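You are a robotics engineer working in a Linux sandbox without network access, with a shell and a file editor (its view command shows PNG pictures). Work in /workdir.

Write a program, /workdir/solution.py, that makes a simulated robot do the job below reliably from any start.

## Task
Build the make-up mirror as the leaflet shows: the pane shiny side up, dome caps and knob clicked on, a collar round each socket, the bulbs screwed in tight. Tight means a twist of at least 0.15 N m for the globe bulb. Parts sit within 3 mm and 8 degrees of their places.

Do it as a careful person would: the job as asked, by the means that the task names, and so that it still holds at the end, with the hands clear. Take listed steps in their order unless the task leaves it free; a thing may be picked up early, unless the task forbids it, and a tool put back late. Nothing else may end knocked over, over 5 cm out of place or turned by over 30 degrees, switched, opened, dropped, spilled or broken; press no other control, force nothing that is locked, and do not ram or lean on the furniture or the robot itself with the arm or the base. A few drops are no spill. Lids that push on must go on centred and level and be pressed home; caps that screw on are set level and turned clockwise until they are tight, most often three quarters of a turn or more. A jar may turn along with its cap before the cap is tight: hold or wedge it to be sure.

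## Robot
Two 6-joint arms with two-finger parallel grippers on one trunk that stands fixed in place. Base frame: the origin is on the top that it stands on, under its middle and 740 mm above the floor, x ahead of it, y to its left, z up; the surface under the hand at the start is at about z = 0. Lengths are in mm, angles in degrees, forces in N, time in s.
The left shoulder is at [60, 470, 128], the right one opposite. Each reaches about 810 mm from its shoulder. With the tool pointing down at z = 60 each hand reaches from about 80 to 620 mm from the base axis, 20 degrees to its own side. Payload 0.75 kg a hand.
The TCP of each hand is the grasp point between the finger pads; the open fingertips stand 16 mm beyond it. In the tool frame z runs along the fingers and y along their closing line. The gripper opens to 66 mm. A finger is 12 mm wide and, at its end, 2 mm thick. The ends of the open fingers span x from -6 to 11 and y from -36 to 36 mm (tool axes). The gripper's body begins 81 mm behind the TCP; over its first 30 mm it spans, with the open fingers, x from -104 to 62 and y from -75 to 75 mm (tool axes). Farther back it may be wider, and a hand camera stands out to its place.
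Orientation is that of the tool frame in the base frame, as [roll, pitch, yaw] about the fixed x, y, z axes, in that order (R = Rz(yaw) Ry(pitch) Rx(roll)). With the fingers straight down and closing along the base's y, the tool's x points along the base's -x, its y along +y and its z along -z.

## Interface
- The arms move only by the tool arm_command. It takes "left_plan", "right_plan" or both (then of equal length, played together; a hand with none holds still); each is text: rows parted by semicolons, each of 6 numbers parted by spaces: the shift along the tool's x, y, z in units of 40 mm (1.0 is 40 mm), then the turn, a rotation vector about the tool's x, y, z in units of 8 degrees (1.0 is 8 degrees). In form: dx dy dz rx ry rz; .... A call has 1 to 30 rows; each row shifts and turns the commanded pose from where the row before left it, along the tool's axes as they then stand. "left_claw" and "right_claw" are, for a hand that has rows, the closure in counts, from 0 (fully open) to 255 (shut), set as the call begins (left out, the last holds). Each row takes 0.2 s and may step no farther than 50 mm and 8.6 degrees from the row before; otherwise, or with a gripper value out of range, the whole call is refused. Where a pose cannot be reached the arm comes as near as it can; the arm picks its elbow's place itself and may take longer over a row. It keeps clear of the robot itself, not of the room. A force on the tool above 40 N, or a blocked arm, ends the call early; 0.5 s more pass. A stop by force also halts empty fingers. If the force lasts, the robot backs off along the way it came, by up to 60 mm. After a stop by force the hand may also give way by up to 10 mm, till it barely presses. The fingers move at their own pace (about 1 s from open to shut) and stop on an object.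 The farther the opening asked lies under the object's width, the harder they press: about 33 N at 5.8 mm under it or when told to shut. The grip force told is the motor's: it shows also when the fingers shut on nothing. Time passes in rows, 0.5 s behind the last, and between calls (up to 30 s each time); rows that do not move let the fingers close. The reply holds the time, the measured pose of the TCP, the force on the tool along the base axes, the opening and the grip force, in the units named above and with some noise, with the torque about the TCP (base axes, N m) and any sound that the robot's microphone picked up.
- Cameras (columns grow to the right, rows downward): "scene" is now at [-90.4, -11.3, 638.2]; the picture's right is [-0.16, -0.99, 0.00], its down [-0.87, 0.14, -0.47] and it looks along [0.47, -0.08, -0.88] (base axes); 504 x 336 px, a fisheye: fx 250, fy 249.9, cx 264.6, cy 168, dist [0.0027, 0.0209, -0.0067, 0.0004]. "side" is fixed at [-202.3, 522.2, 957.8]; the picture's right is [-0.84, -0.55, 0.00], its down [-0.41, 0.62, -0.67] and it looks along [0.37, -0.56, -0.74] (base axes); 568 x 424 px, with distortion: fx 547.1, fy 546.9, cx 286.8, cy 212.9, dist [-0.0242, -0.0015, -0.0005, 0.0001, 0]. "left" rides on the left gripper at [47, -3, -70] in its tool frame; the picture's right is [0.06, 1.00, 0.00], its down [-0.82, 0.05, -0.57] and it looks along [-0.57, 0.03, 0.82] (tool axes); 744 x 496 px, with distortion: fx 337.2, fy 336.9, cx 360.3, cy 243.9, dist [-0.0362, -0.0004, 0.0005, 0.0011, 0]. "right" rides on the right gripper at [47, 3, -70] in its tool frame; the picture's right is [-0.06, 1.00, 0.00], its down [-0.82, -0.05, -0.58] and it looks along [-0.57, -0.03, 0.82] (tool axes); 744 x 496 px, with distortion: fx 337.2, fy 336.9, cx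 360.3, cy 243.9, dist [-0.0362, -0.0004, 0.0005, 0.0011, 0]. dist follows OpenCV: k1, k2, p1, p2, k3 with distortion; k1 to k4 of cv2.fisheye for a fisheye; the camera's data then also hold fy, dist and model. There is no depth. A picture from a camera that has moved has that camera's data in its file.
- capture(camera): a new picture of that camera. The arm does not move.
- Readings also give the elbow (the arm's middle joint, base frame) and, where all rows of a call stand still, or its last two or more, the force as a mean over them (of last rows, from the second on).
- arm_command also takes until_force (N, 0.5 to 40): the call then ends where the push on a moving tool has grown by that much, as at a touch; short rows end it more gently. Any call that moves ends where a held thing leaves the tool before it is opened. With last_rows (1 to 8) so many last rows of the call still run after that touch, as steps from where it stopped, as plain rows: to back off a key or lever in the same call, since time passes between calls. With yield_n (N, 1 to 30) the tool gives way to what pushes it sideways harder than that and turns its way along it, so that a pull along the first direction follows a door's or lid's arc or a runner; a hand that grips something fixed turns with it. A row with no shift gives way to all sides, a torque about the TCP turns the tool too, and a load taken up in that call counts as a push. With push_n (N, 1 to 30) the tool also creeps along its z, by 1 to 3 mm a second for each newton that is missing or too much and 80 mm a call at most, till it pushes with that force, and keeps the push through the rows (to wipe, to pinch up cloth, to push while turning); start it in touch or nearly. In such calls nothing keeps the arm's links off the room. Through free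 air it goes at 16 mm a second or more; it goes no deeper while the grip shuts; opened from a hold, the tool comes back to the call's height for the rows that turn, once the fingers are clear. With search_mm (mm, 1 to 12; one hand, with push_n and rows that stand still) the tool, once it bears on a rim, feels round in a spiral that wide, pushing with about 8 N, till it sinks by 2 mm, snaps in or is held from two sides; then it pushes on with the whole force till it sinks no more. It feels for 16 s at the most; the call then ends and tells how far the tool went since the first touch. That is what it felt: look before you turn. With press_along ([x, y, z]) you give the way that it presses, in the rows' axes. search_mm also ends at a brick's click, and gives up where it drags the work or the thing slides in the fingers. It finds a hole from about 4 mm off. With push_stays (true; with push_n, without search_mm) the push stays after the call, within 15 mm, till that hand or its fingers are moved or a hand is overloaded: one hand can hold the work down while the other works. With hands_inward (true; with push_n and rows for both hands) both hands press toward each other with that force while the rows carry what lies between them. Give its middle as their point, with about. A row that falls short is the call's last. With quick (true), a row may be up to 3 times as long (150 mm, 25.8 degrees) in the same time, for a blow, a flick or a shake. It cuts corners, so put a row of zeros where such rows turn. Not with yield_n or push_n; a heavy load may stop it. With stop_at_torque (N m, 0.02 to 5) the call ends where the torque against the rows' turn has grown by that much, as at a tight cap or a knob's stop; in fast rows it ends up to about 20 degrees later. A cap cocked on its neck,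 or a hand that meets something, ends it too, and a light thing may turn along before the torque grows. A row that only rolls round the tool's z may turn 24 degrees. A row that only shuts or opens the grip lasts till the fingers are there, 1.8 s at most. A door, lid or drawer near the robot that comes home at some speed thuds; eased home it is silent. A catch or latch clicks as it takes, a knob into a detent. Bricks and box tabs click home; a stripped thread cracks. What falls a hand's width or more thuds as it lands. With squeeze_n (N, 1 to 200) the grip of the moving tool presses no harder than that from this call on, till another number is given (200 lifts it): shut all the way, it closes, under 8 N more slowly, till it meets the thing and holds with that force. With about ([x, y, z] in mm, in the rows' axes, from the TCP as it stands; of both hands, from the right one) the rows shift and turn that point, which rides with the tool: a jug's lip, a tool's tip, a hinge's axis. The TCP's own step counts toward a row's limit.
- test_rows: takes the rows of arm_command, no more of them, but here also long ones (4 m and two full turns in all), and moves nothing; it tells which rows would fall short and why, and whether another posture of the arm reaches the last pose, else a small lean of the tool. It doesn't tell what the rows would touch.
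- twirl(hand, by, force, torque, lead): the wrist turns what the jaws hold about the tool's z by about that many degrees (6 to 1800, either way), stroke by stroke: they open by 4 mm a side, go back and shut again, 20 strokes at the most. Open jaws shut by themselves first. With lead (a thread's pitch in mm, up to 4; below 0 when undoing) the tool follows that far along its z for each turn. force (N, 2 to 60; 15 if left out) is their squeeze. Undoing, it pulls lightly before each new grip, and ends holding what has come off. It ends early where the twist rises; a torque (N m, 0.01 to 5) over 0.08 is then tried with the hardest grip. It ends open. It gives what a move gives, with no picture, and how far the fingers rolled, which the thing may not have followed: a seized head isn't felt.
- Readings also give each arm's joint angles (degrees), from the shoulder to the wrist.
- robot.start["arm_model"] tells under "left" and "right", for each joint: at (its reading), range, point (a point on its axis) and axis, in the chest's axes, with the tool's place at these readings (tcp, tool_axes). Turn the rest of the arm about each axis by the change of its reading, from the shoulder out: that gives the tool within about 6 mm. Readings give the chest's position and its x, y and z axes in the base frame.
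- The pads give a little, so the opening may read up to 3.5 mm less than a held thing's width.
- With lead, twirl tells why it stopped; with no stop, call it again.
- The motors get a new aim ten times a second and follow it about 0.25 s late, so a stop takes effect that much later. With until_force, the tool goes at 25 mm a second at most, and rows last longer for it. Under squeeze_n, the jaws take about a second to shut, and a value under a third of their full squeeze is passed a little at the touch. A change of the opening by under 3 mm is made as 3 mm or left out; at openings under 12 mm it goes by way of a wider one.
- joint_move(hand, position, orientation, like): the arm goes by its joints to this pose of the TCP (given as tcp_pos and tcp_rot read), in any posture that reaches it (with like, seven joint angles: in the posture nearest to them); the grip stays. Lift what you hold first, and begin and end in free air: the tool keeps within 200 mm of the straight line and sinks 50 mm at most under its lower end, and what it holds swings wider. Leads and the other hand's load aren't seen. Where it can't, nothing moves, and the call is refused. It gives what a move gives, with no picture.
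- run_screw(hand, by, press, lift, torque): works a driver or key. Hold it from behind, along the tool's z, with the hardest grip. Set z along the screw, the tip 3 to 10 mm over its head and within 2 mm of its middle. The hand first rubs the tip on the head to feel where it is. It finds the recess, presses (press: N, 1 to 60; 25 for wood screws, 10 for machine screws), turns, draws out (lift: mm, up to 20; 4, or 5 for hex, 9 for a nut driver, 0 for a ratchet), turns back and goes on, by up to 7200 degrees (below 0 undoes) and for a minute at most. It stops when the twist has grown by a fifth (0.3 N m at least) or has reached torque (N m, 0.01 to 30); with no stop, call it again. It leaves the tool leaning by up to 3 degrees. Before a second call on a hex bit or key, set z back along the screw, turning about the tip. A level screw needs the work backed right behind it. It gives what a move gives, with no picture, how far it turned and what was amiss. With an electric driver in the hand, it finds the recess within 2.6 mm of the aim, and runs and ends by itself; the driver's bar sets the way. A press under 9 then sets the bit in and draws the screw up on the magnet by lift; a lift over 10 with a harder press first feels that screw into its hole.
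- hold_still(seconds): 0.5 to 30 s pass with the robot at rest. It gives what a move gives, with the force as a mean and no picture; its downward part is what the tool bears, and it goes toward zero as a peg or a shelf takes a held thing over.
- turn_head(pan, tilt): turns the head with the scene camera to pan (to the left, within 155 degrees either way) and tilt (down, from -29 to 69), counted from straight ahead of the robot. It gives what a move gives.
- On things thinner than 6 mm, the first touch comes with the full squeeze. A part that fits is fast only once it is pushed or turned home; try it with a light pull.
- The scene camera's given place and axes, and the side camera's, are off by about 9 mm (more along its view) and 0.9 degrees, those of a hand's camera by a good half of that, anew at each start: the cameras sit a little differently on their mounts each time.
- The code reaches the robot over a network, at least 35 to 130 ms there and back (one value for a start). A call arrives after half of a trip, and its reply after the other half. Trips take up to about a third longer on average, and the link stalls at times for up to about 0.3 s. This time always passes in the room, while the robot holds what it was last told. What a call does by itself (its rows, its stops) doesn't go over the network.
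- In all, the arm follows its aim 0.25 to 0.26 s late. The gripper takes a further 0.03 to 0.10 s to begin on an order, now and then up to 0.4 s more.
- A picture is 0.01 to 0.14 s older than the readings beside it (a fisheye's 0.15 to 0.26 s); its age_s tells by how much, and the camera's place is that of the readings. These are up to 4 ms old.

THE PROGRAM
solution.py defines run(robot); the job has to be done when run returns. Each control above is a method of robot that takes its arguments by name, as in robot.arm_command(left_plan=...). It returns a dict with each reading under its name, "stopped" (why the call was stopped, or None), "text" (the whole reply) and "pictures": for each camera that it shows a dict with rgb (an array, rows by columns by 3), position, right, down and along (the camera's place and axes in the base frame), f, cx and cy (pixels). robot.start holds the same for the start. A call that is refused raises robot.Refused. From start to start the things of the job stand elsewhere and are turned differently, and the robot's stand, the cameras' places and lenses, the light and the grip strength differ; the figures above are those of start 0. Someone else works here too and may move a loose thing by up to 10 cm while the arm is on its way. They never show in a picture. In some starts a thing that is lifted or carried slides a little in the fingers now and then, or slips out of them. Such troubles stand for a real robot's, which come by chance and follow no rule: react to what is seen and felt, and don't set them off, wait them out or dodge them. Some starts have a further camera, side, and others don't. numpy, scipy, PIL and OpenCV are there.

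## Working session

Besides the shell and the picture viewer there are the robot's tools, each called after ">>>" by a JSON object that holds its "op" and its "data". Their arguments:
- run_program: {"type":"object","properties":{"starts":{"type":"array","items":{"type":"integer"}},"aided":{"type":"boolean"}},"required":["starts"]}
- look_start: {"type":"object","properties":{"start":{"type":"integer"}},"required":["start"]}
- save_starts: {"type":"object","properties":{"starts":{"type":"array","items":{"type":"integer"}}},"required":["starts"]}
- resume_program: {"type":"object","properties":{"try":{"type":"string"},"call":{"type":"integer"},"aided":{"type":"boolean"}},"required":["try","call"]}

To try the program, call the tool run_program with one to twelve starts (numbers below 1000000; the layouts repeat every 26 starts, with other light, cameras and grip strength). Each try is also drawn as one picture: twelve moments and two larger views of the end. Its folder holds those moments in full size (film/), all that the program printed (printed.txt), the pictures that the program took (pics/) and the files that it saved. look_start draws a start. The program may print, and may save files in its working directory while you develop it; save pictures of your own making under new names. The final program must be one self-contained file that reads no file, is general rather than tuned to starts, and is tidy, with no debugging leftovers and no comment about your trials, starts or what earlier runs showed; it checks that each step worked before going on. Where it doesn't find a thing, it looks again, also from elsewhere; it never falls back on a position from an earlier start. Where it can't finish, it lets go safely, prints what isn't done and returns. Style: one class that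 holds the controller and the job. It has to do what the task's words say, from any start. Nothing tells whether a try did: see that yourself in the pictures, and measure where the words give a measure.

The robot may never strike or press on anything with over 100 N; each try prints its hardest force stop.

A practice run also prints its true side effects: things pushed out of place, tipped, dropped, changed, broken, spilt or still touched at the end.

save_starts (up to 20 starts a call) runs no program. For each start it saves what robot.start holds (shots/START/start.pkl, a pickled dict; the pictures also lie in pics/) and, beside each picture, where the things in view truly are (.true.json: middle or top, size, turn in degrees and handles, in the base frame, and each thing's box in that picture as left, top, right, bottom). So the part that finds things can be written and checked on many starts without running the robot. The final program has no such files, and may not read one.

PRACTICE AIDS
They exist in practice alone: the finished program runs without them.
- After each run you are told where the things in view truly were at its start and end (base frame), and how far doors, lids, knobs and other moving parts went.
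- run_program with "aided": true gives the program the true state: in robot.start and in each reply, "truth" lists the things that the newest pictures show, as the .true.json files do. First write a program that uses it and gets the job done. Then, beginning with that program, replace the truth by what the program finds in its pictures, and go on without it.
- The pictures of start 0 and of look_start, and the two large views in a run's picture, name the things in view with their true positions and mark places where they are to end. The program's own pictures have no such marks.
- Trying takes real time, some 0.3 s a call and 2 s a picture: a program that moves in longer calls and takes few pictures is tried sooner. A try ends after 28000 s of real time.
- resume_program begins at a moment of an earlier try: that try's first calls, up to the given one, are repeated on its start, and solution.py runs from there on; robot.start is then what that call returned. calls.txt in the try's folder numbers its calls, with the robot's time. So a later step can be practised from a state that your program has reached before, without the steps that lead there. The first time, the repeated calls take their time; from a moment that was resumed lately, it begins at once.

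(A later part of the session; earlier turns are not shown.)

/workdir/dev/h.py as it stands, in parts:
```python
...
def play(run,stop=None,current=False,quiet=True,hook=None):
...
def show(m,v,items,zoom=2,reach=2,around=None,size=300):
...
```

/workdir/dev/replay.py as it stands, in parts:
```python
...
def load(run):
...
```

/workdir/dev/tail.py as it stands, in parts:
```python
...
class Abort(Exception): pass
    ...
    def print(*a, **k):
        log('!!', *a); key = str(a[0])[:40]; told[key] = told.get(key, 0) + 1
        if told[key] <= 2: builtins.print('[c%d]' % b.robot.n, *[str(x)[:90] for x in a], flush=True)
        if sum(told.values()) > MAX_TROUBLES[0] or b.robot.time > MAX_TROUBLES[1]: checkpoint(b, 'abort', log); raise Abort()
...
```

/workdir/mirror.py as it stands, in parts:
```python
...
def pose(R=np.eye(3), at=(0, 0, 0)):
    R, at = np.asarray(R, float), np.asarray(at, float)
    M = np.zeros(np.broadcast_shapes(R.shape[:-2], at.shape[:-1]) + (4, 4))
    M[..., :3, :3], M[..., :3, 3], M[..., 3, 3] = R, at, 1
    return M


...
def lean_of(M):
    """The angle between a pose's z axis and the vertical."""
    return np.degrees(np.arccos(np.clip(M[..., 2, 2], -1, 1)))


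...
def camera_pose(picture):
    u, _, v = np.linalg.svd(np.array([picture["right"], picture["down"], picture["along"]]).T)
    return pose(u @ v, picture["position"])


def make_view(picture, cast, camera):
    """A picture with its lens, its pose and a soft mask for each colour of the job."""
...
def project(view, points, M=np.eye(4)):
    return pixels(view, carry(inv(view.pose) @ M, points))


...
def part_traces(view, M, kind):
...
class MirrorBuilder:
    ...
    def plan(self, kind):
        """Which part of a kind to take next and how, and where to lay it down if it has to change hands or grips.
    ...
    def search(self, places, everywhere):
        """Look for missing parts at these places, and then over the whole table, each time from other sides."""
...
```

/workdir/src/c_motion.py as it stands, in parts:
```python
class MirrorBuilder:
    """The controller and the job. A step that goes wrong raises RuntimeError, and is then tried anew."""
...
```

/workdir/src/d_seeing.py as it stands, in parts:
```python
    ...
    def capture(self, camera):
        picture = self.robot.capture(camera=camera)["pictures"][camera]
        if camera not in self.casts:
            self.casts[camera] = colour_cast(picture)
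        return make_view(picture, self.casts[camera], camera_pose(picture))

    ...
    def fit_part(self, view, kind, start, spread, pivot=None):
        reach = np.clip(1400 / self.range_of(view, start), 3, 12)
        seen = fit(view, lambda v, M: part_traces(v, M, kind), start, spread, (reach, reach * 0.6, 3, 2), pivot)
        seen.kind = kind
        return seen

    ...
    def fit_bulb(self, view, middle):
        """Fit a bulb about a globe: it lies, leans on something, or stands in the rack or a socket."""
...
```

View /workdir/tmp/a.png

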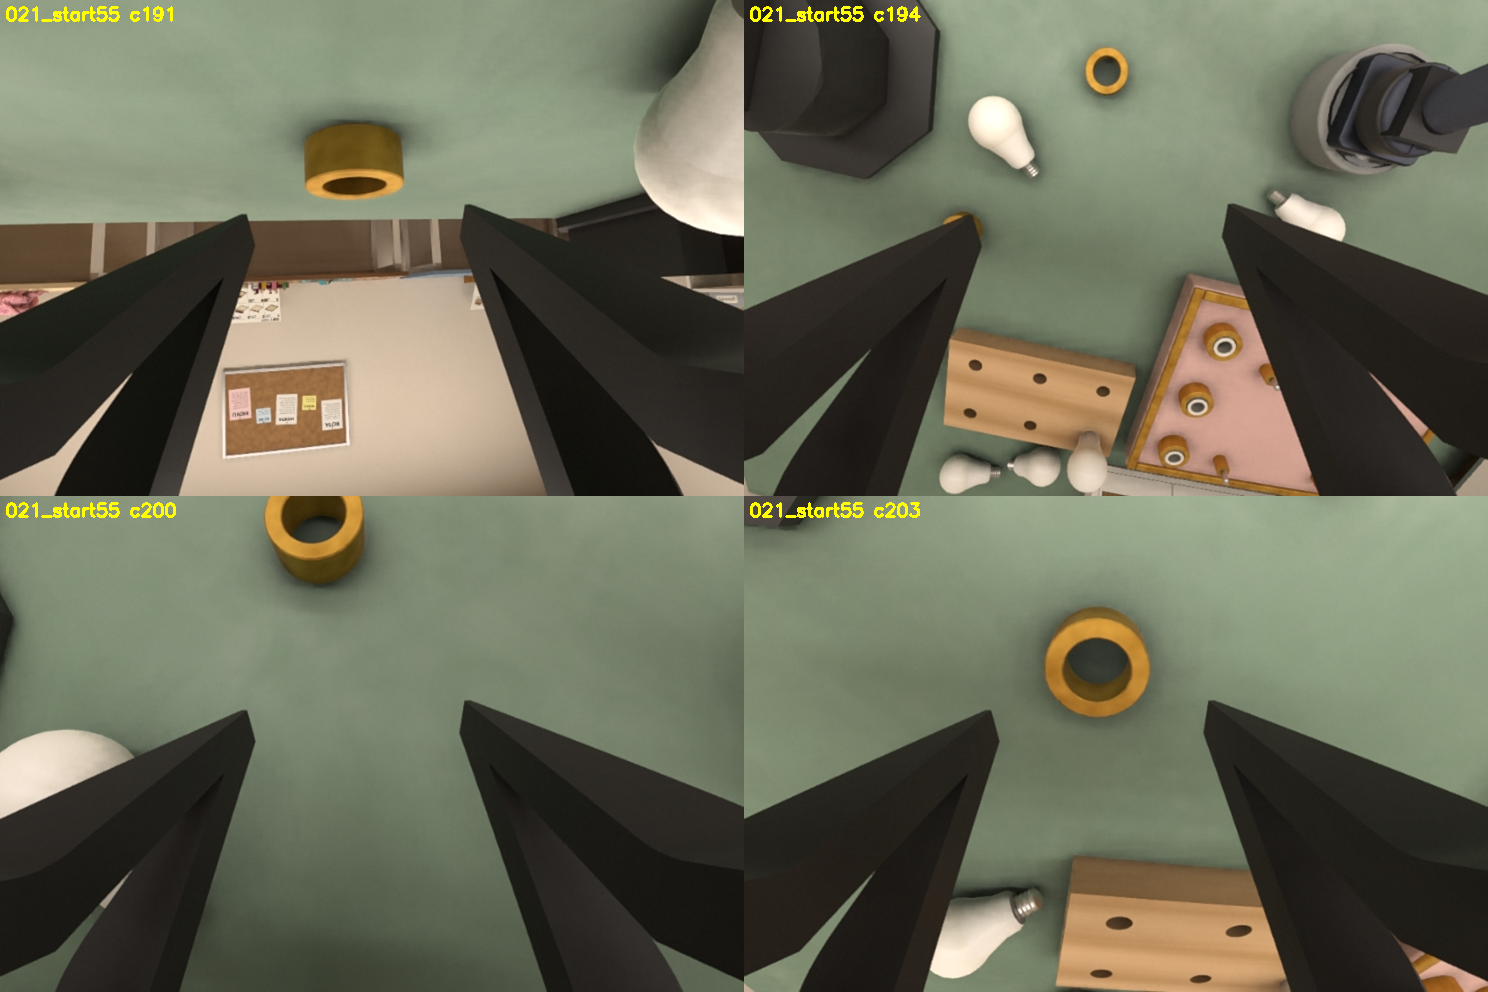

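```bash
cd /workdir/dev; cat h.py; cat > c5.py <<'E'
"""c5.py pattern runs... : crops of the pictures at troubles that match, with the planned place marked"""
from h import *
import re, mirror as m
ims=[]
for run in sys.argv[2:]:
    L=None; plan=None
    for l in open('/workdir/runs/%s/trace.txt'%run):
        if ' plan ' in l: plan=l
        if '!!' in l and re.search(sys.argv[1],l):
            L=L or load(run); n=int(re.search(r'c(\d+)',l).group(1))
            while L[n][0]!='capture': n-=1
            im=cv2.imread(L[n][2]['file']); p=dict(L[n][2]['pictures'][L[n][1]['camera']],rgb=im[...,::-1].copy())
            at=np.array([float(x) for x in re.search(r'at \[([^\]]*)\]',plan).group(1).split()])
            v=m.make_view(p,(0,0),m.camera_pose(p)); u=m.project(v,at[None])[0]
            cv2.drawMarker(im,tuple(int(np.clip(x,-999,999)) for x in u),(0,0,255),0,30,3)
            im=cv2.resize(im,(372,248),interpolation=cv2.INTER_AREA); cv2.putText(im,'%s c%d'%(run[-7:],n),(5,240),0,.6,(0,255,255),2); ims.append(im)
            print(run,n,plan.strip()[:110])
while len(ims)%4: ims.append(ims[0]*0)
cv2.imwrite('/workdir/tmp/a.png',np.vstack([np.hstack(ims[i:i+4]) for i in range(0,len(ims),4)]))
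E
python c5.py 'no longer' $(cd ../runs; ls -d 020_*)
```

```text
"""harness: b,views = play(run, until=call)  -- replays a run with its own (or the current) code"""
import sys,types,io,contextlib,re; sys.path.insert(0,'/workdir/dev')
from replay import *
from numpy.linalg import inv,norm
def play(run,stop=None,current=False,quiet=True,hook=None):
    src=open(f'/workdir/runs/{run}/solution.py').read()
    if current: src=open('/workdir/mirror.py').read()+'\n'+(src[src.index('import pickle, time as _time'):] if 'import pickle, time as _time' in src else '')
    m=types.ModuleType('m'); exec(compile(src,'sol','exec'),vars(m)); R=Replay(run,stop); m.Rec=lambda r:r; m.checkpoint=lambda *a:None; import os; os.chdir('/workdir/tmp')
    box=m.Record(views=[],b=None,m=m,R=R)
    look=m.MirrorBuilder.look
    def look2(s,arm,*a,**k):
        v=look(s,arm,*a,**k); box.b=s; v.n=R.n; v.file=R.file; v.arm=arm; v.grip=arm.held and arm.held.grip.copy(); v.frame=s.frame; box.views=box.views[-3:]+[v]; return v
    m.MirrorBuilder.look=look2
    if hook: hook(m,box)
    with contextlib.redirect_stdout(io.StringIO() if quiet else sys.stdout),contextlib.redirect_stderr(io.StringIO() if quiet else sys.stderr):
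        try: m.run(R)
        except End as e: box.end=str(e)
    return box
def show(m,v,items,zoom=2,reach=2,around=None,size=300):
    im=cv2.resize(np.clip(v.image[...,::-1]-6,0,255).astype(np.uint8),None,fx=zoom,fy=zoom,interpolation=cv2.INTER_CUBIC)
    for tr,M in items:
      for points,ahead,away,colour in tr(v,M):
        if not len(points): continue
        at=m.project(v,points,M); normal=m.unit(m.project(v,ahead,M)-at)@[[0,-1],[1,0]]; normal*=np.sign((normal*(m.project(v,away,M)-at)).sum(1))[:,None]
        f,c=m.find_edges(v,at,normal,colour,reach); d=((f-at)*normal).sum(1); free=m.in_view(v,at)
        for a,dd,cc,fr in zip(at,d,c,free):
            if fr: cv2.circle(im,tuple(int(x*zoom+(zoom-1)/2+.5) for x in a),2 if zoom>1 else 1,(255,0,0) if not cc else (0,255,0) if abs(dd)<.9 else (0,0,255),-1)
    if around is not None:
        c=(m.project(v,np.asarray(around,float))*zoom).astype(int); im=im[max(c[1]-size,0):c[1]+size,max(c[0]-size,0):c[0]+size]
    return im
020_start50 92 [151 c90] plan dome cap left at [306. 472.  -0.] lean 0 tilt 0 cost 1.1
020_start51 895 [1497 c880] plan bulb right at [ 536. -226.   22.] lean 74 tilt 24 cost 10.6 relay [ 150.  -120.    22.5]
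020_start53 523 [855 c520] plan bulb right at [535. -40.  22.] lean 73 tilt 32 cost 9.6 relay [ 510.  -600.    22.5]
020_start53 707 [1197 c693] plan bulb right at [ 618. -177.   22.] lean 73 tilt 40 cost 12.7 relay [ 250.  -160.    22.5]
020_start53 873 [1522 c859] plan bulb right at [533. -40.  23.] lean 65 tilt 24 cost 46.7 relay [ 110.  -120.    22.5]
020_start55 843 [1487 c840] plan bulb right at [  77. -303.   20.] lean 69 tilt 48 cost 33.1 relay [130.  160.   22.5]
020_start55 860 [1503 c846] plan bulb right at [  77. -302.   22.] lean 67 tilt 40 cost 35.4 relay [130.  160.   22.5]
020_start59 670 [1146 c656] plan bulb right at [ 643. -267.   23.] lean 69 tilt 16 cost 9.6 relay [ 490.  -580.    22.5]
020_start60 386 [577 c383] plan collar right at [ 321. -391.   -0.] lean 0 tilt 0 cost 7.5 relay [ 230. -100.    0.]
020_start60 821 [1364 c805] plan bulb right at [ 647. -208.   21.] lean 78 tilt 32 cost 14.1 relay [ 150.  -120.    22.5]
```

View /workdir/tmp/a.png

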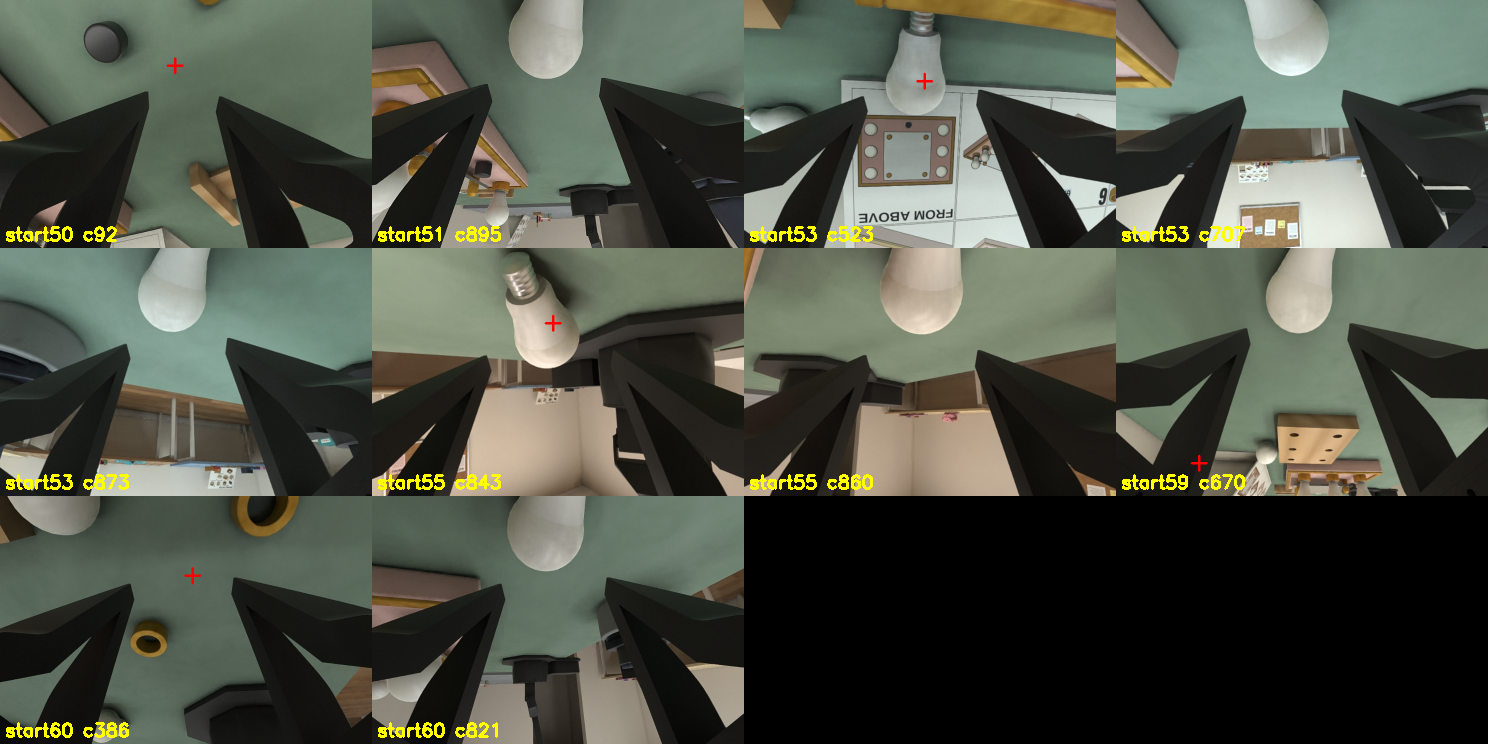

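```bash
cd /workdir/dev; cat ../src/b_vision.py
```

```text
# ---- Pictures ----

def ramp(value, start, end):
    return np.clip((value - start) / (end - start), 0, 1)


def colours(picture):
    """The smoothed picture, its brightness, and how red and how yellow it is."""
    image = cv2.GaussianBlur(picture["rgb"].astype(np.float32), (0, 0), 0.7) + 6
    r, g, b = cv2.split(image)
    return image, (r + g + b) / 3, np.log(r / g), np.log(g / b)


def colour_cast(picture):
    """How far a camera's colours are off, judged by the green table."""
    _, light, red, yellow = colours(picture)
    lit = light > 80
    table = lit & (red < np.percentile(red[lit], 8) + 0.04)
    return float(np.median(red[table])) + 0.145, float(np.median(yellow[table])) - 0.16


def camera_pose(picture):
    u, _, v = np.linalg.svd(np.array([picture["right"], picture["down"], picture["along"]]).T)
    return pose(u @ v, picture["position"])


def make_view(picture, cast, camera):
    """A picture with its lens, its pose and a soft mask for each colour of the job."""
    image, light, red, yellow = colours(picture)
    red, yellow = red - cast[0], yellow - cast[1]
    lit = ramp(light, 50, 70)
    green, pink = ramp(red, -0.04, -0.12), ramp(red, 0.09, 0.15) * ramp(yellow, 0.24, 0.16) * lit
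    known = (green * lit * (yellow < 0.26) + pink)[::4, ::4] > 0.8
    light = light / (np.median((light / (1 + 0.55 * pink))[::4, ::4][known]) if known.sum() > 200 else 140)
    plain = (1 - green - pink) * ramp(red, 0.24, 0.14) * ramp(yellow, 0.6, 0.4)
    masks = dict(green=green, pink=pink, plain=plain, gold=ramp(yellow, 0.4, 0.8) * ramp(red, -0.1, 0.05),
                 wood=ramp(yellow, 0.2, 0.3) * ramp(yellow, 0.8, 0.6) * ramp(red, 0.08, 0.18),
                 white=plain * ramp(light, 0.65, 1.05), bright=np.minimum(light, 2),
                 dark=np.maximum(ramp(light, 0.55, 0.3), ramp(light, 0.85, 0.55) * plain))
    return Record(image=image, masks=masks, pose=camera, hidden=np.zeros(light.shape, np.uint8),
                  focal=np.array([picture["f"], picture["fy"]]), centre=np.array([picture["cx"], picture["cy"]]),
                  lens=np.array(picture["dist"], float), fisheye=picture["model"] == "fisheye")


def pixels(view, points):
    """Where points in the camera's axes are seen."""
    k = view.lens
    if view.fisheye:
        radius = norm(points[..., :2], axis=-1) + 1e-9
        angle = np.arctan2(radius, points[..., 2])
        bent = angle * np.polyval([k[3], k[2], k[1], k[0], 1], angle ** 2)
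        return points[..., :2] * (bent / radius)[..., None] * view.focal + view.centre
    xy = points[..., :2] / np.maximum(points[..., 2:], 1)
    x, y = xy[..., 0], xy[..., 1]
    r2 = np.minimum(x * x + y * y, 4)
    gain = 1 + r2 * (k[0] + r2 * (k[1] + r2 * k[4])) + np.clip(2 * k[2] * y + 2 * k[3] * x, -0.1, 0.1)
    return (xy * gain[..., None] + r2[..., None] * (k[3], k[2])) * view.focal + view.centre


def project(view, points, M=np.eye(4)):
    return pixels(view, carry(inv(view.pose) @ M, points))


def sight(view, pixel):
    """The direction in which a hand camera sees a pixel."""
    K = np.array([[view.focal[0], 0, view.centre[0]], [0, view.focal[1], view.centre[1]], [0, 0, 1]])
    xy = cv2.undistortPoints(np.array([[pixel]], float), K, view.lens).ravel()
    return view.pose[:3, :3] @ unit(np.r_[xy, 1])


def sample(image, at, outside=None):
    at = np.clip(at, -9999, 9999).astype(np.float32)
    border = dict(borderMode=cv2.BORDER_REPLICATE) if outside is None else dict(borderValue=outside)
    return cv2.remap(image, at[..., 0], at[..., 1], cv2.INTER_LINEAR, **border)


def paint(view, mask, points, margin=0):
    """Fill the outline of a convex body into a mask."""
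    seen = carry(inv(view.pose), points)
    seen = seen[seen[:, 2] > 5]
    if len(seen) > 2:
        hull = cv2.convexHull(np.clip(pixels(view, seen), -9999, 9999).round().astype(np.int32))
        cv2.fillConvexPoly(mask, hull, 1)
        if margin:
            cv2.polylines(mask, [hull], True, 1, 2 * margin)


def in_view(view, at):
    return sample(view.hidden, at[None], 1)[0] == 0


def search_from_above(view, image, height, half, yaws, rim=16):
    """The pose of the level rectangle that stands out best in a signed image, and its score (2 at best)."""
    grid = np.stack(np.meshgrid(np.arange(-100, 800, 4.), np.arange(-800, 800, 4.), [height], indexing="ij"), -1)[:, :, 0]
    seen = carry(inv(view.pose), grid)
    above = sample(image * (view.hidden == 0), pixels(view, seen), 0) * (seen[..., 2] > 20)
    reach = np.arange(-(int(norm(half) + rim) // 4 + 2), int(norm(half) + rim) // 4 + 3) * 4.
    offsets = np.stack(np.meshgrid(reach, reach, indexing="ij"), -1)
    best = (-np.inf, None)
    for yaw in yaws:
        beyond = (abs(offsets @ spin(2, yaw)[:2, :2]) - half).max(-1)
        inside, band, around = beyond < 0, (beyond < 0) & (beyond > -rim), (beyond > 0) & (beyond < rim)
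        template = (inside / inside.sum() + band / band.sum()) / 2 - around / around.sum()
        score = cv2.filter2D(above, -1, template.astype(np.float32), borderType=cv2.BORDER_CONSTANT)
        spot = np.unravel_index(score.argmax(), score.shape)
        if score[spot] > best[0]:
            best = (score[spot], pose(spin(2, yaw), grid[spot] * (1, 1, 0)))
    return best[1], best[0]


def search_frame(view, start, spread):
    """The pose near `start` at which the frame's pink board and gold border cover the picture best.

    spread: how far it may be off along and about the camera's axes.
    """
    rim = np.array([(s, t)[::order] for s in (-1, 1) for t in np.linspace(-1, 1, 9) for order in (1, -1)])
    inside, border, outside = (np.c_[rim * (BOARD_HALF + beyond), np.full(len(rim), BORDER_TOP)] for beyond in (-9, 5, 24))
    dice, mean, spread = np.random.default_rng(0), np.zeros(6), np.array(spread, float)
    for blur in 9, 6, 4, 3, 2, 2:
        pink, gold = (cv2.GaussianBlur((2 * view.masks[colour] - 1) * (view.hidden == 0), (0, 0), blur) for colour in ("pink", "gold"))
        steps = mean + spread * dice.standard_normal((600, 6))
        poses = view.pose @ np.array([twist(step) for step in steps]) @ inv(view.pose) @ start
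        score = sum(sample(image, project(view, points, poses), 0).sum(1) for image, points in ((pink, inside), (gold, border), (-pink, outside)))
        best = steps[np.argsort(-score)[:30]]
        mean, spread = best.mean(0), 1.2 * best.std(0)
    return poses[score.argmax()]


# ---- Outlines. A trace is (points of a body, points a little along the edge, points off the body, colour). ----

def line_trace(start, end, outward, colour, count=30):
    start, end = np.asarray(start, float), np.asarray(end, float)
    points = start + (np.arange(count)[:, None] + 0.5) / count * (end - start)
    return points, points + 0.1 * unit(end - start), points + 0.1 * np.asarray(outward), colour


def ring_trace(radius, centre, outward, colour, count=24):
    points = ring(radius, centre, count)
    spoke = 0.1 * unit(points - centre)
    return points, points + np.cross((0, 0, 1), spoke), points + outward * spoke, colour


def some(trace, chosen):
    return trace[0][chosen], trace[1][chosen], trace[2][chosen], trace[3]


def hull_traces(view, M, pieces, shades):
    """The silhouette of a body that is made of convex pieces."""
    seen = [project(view, piece, M) for piece in pieces]
    hulls = [cv2.convexHull(at.astype(np.float32), returnPoints=False)[:, 0] for at in seen]
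    traces = []
    for i, (piece, colour) in enumerate(zip(pieces, shades)):
        loop = np.r_[hulls[i], hulls[i][0]]
        length = np.r_[0, np.cumsum(norm(np.diff(seen[i][loop], axis=0), axis=1))] + 1e-9
        stops = np.linspace(0, length[-1], int(np.clip(length[-1] / 2.5, 16, 64)), endpoint=False)
        points, ahead, behind = (np.stack([np.interp((stops + d) % length[-1], length, c) for c in piece[loop].T], 1)
                                 for d in (0, 0.7, -0.7))
        at, free = project(view, points, M), np.ones(len(points), bool)
        for j in set(range(len(pieces))) - {i}:
            corners = seen[j][hulls[j]]
            normal = unit(np.roll(corners, -1, 0) - corners) @ [[0, -1], [1, 0]]
            free &= (at @ normal.T - (corners * normal).sum(1)).max(1) > 0.3
        away = points + 0.1 * unit(points - piece.mean(0))
        traces.append(some((points, points + ahead - behind, away, colour), free))
    return traces


def part_pieces(view, M, kind):
    pieces = [np.vstack([ring(radius, (0, 0, z)) for radius, z in piece]) for piece in kind.outline]
    if kind is BULB:
        eye = carry(inv(M), view.pose[:3, 3])
        share = min(kind.radius / norm(eye), 0.9)
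        facing = spin(2, bearing(eye)) @ spin(1, np.degrees(np.arccos(unit(eye)[2])))
        pieces.insert(0, kind.radius * ring(np.sqrt(1 - share ** 2), (0, 0, share), 48) @ facing.T)
    return pieces


def part_traces(view, M, kind):
    pieces = part_pieces(view, M, kind)
    traces = hull_traces(view, M, pieces, ["white"] * 3 + [None] if kind is BULB else [kind.colour])
    if kind is COLLAR and len(traces[0][0]) > 40:
        eye = carry(inv(M), view.pose[:3, 3])
        near, far = (kind.height, 0) if eye[2] > 0 else (0, kind.height)
        mouth, end = (ring_trace(COLLAR_BORE, np.array([0, 0, z]), -1, "gold", 32) for z in (near, far))
        through = norm((end[0] + (eye - end[0]) * (near - far) / (eye[2] - far))[:, :2], axis=1) < COLLAR_BORE - 1
        traces += [mouth, some(end, through)]
    return traces


def body_traces(view, M, kind=BULB):
    """The silhouette of a bulb's globe or of another part's body."""
    return hull_traces(view, M, part_pieces(view, M, kind)[:1], [kind.colour])


def rack_traces(view, M):
    box = np.array([(x, y, z) for x in (-1, 1) for y in (-1, 1) for z in (0, RACK_TOP)]) * np.r_[RACK_HALF, 1]
    return hull_traces(view, M, [box], ["wood"]) + [ring_trace(7.5, np.r_[hole, RACK_TOP], -1, None, 8) for hole in RACK_HOLES]


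def leaflet_face(across, heights):
    return np.array([(z * LEAFLET_LEAN, y * LEAFLET_HALF_WIDTH, z) for y in across for z in heights])


def leaflet_traces(view, M):
    """The foot of the leaflet and the lower part of its sides."""
    sides = [line_trace(*leaflet_face([side], [10, 130]), (0, side, 0), "plain", 15) for side in (-1, 1)]
    return sides + [line_trace(*leaflet_face([-1, 1], [0]), (-1, 0, 0), "plain", 40)]


def frame_traces(view, M, bare=True):
    """The frame's gold border and sockets, and the standoffs while no pane hides them."""
    eye, traces = carry(inv(M), view.pose[:3, 3]), []
    for axis, side, (outward, extra) in itertools.product((0, 1), (-1, 1), ((-1, 0), (1, BORDER_WIDTH))):
        across, along = side * np.eye(3)[axis], np.eye(3)[1 - axis] * BOARD_HALF[1 - axis]
        middle = across * (BOARD_HALF[axis] + extra) + (0, 0, BORDER_TOP)
        if (eye - middle) @ across * outward < 0:
            traces.append(line_trace(middle - along, middle + along, across * outward, "gold", 40))
    for socket in SOCKETS:
        top = np.r_[socket, SOCKET_TOP]
        rim = ring_trace(11, top, 1, "white")
        far = ((rim[0] - top) * (eye - rim[0])).sum(1) < 0
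        traces += [ring_trace(7.3, top, -1, "bright"), some(rim, far)]
    for stud in STUDS if bare else []:
        standoff = np.vstack([ring(8, np.r_[stud, z]) for z in (BOARD_TOP, STANDOFF_TOP)])
        traces += hull_traces(view, M, [standoff], ["gold"])
    return traces


def pane_traces(view, M):
    """The outline of the pane and of its holes."""
    eye = carry(inv(M), view.pose[:3, 3])
    traces = [ring_trace(4.5, np.r_[hole, PANE_THICKNESS], -1, None, 12) for hole in HOLES]
    for axis, side in itertools.product((0, 1), (-1, 1)):
        across, along = side * np.eye(3)[axis], np.eye(3)[1 - axis] * PANE_HALF[1 - axis]
        middle = across * PANE_HALF[axis] + (0, 0, PANE_THICKNESS * (eye @ across < PANE_HALF[axis]))
        traces.append(line_trace(middle - along, middle + along, across, "plain"))
    return traces


def find_edges(view, at, normal, colour, reach):
    """Along each normal, the nearest clear edge, by preference one where the colour ends; also whether there is one."""
    steps = np.arange(-reach - 2, reach + 2.01, 0.5)
    line = at[:, None] + normal[:, None] * steps[:, None]
    seen = sample(view.image, line)
    change = norm(seen[:, 5:-3] - seen[:, 3:-5], axis=2)
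    steps, score = steps[4:-4], change * (sample(view.hidden, line[:, 4:-4], 1) == 0)
    if colour:
        mask = sample(view.masks[colour], line)
        score = score * np.clip(0.25 + mask[:, :-8] - mask[:, 8:], 0, 1)
    score = score * np.exp(-0.6 * (steps / reach) ** 2)
    row, best = np.arange(len(at)), np.clip(score.argmax(1), 2, len(steps) - 3)
    best = best + np.argmax([change[row, best + d] for d in (-1, 0, 1)], 0) - 1
    before, peak, after = (change[row, best + d] for d in (-1, 0, 1))
    offset = steps[best] + np.clip((before - after) / np.minimum(before - 2 * peak + after, -1e-6), -2, 2) / 4
    return at + normal * offset[:, None], (score.max(1) > 1.5) & (peak >= before) & (peak >= after)


def fit(view, traces_of, start, spread, reaches, pivot=None):
    """Move a body from `start` until its outline lies on the picture's edges.

    spread: how far it may be off along and about the axes of `pivot` (the base's, at the body, if not given).
    Gives the pose, how many outline points agree and are visible, and the share that agree of those and of all.
    """
    pivot = pose(at=start[:3, 3]) if pivot is None else pivot
    spread, back, x = np.asarray(spread, float), inv(pivot) @ start, np.zeros(6)
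    for reach in reaches:
        M, matches, total, visible = pivot @ twist(x * spread) @ back, [], 0, 0
        for points, ahead, away, colour in traces_of(view, M):
            if not len(points):
                continue
            at = project(view, points, M)
            free = in_view(view, at) & (carry(inv(view.pose) @ M, points)[:, 2] > 30)
            total, visible = total + len(at), visible + free.sum()
            if free.any():
                normal = unit(project(view, ahead, M) - at) @ [[0, -1], [1, 0]]
                normal *= np.sign((normal * (project(view, away, M) - at)).sum(1))[:, None]
                found, clear = find_edges(view, at[free], normal[free], colour, reach)
                matches.append((points[free][clear], found[clear], normal[free][clear]))
        if sum(len(match[0]) for match in matches) < 6:
            return Record(pose=start, count=0, visible=visible, share=0, whole=0)
        points, found, normal = (np.concatenate(column) for column in zip(*matches))

        def misfit(y):
            return ((project(view, points, pivot @ twist(y * spread) @ back) - found) * normal).sum(1)

        x = solve(misfit, x, 3, reach / 4)
        count = (abs(misfit(x)) < np.maximum(0.9, 110 / norm(carry(inv(view.pose) @ M, points), axis=1))).sum()
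    return Record(pose=pivot @ twist(x * spread) @ back, count=count, visible=visible, share=count / visible, whole=count / total)


def best_fit(results):
    return max(results, key=lambda seen: seen.count * seen.share, default=Record(count=0, share=0, whole=0))


def overlap(view, M, kind, image):
    """The sum of a signed image over a part's silhouette."""
    hulls = [cv2.convexHull(np.clip(project(view, piece, M), -999, 1999).round().astype(np.int32))
             for piece in part_pieces(view, M, kind)]
    corners = np.vstack(hulls)[:, 0]
    low = np.clip(corners.min(0), 0, np.array(image.shape[::-1]) - 1)
    patch = image[low[1]:max(corners[:, 1].max(), low[1]) + 1, low[0]:max(corners[:, 0].max(), low[0]) + 1]
    mask = np.zeros(patch.shape, np.uint8)
    for hull in hulls:
        cv2.fillConvexPoly(mask, (hull - low).astype(np.int32), 1)
    return float((patch * mask).sum())


def finger_corners(brightest):
    """The pixels of FINGER_CORNERS, from the brightest that each pixel was in several pictures."""
    large = cv2.resize(brightest, None, fx=3, fy=3, interpolation=cv2.INTER_LINEAR)
    gap = np.median(large[450:900, 960:1260])
    outlines = cv2.findContours((large < (gap + 46) / 2).astype(np.uint8), cv2.RETR_EXTERNAL, cv2.CHAIN_APPROX_NONE)[0]
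    fingers = sorted(sorted(outlines, key=cv2.contourArea)[-2:], key=lambda outline: outline[:, 0, 0].mean())
    corners = []
    for outline, inward in zip(fingers, (1, -1)):
        edge = (outline[:, 0] - 1) / 3
        first, second = edge[(edge @ (inward, -1)).argmax()], edge[(edge @ (inward, 0.08)).argmax()]
        a, b, tip = norm(edge - first, axis=1), norm(edge - second, axis=1), norm(first - second)
        lines = []
        for near in (a > 7) & (a < 40) & (b > tip), (a > 3) & (b > 3) & (a + b < tip + 2), (b > 4) & (b < 40) & (a > tip):
            if near.sum() < 5:
                return None
            dx, dy, x, y = cv2.fitLine(edge[near].astype(np.float32), cv2.DIST_HUBER, 0, 0.01, 0.01).ravel()
            lines.append((dy, -dx, dx * y - dy * x))
        corners += [point[:2] / point[2] for point in (np.cross(lines[0], lines[1]), np.cross(lines[1], lines[2]))]
    return np.array(corners) if len(corners) == 4 else None


def finger_pieces(width):
    """Convex pieces that cover both fingers, in the tool's axes."""
    cuts = [[(x, y + width / 2, z) for x in (low, high) for y in (inner, outer)]
            for z, low, high, inner, outer in FINGER_CUTS]
    return [np.array(a + b) * (1, side, 1) for a, b in zip(cuts, cuts[1:]) for side in (-1, 1)]
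```

```bash
cd /workdir/dev; cat > c6.py <<'E'
from h import *
run,n=sys.argv[1],int(sys.argv[2])
keep={}
def hook(m,box):
    fa=m.MirrorBuilder.find_again
    def g(s,view,part):
        keep.update(view=view,part=part,pose=part.pose.copy(),b=s); return fa(s,view,part)
    m.MirrorBuilder.find_again=g
box=play(run,stop=n+1,hook=hook); m=box.m; v,p,b=keep['view'],keep['part'],keep['b']
seen=b.fit_bulb(v,keep['pose'][:3,3]) if p.kind is m.BULB else b.fit_part(v,p.kind,keep['pose'],(4,4,2,5,5,0))
print(keep['pose'][:3,3],seen.pose[:3,3],m.lean_of(seen.pose),seen.share,seen.whole,seen.count)
tr=lambda v,M:m.part_traces(v,M,p.kind)
a=show(m,v,[(tr,keep['pose'])],around=keep['pose'][:3,3],size=250); c=show(m,v,[(tr,seen.pose)],around=keep['pose'][:3,3],size=250)
cv2.imwrite('/workdir/tmp/a.png',np.hstack([a,c]))
E
OMP_NUM_THREADS=1 python c6.py 021_start55 191
```

```text
[  15.54 -216.59   -0.54] [  14.54 -215.54   -0.17] 4.78988653251232 0.46875 0.46875 45
```

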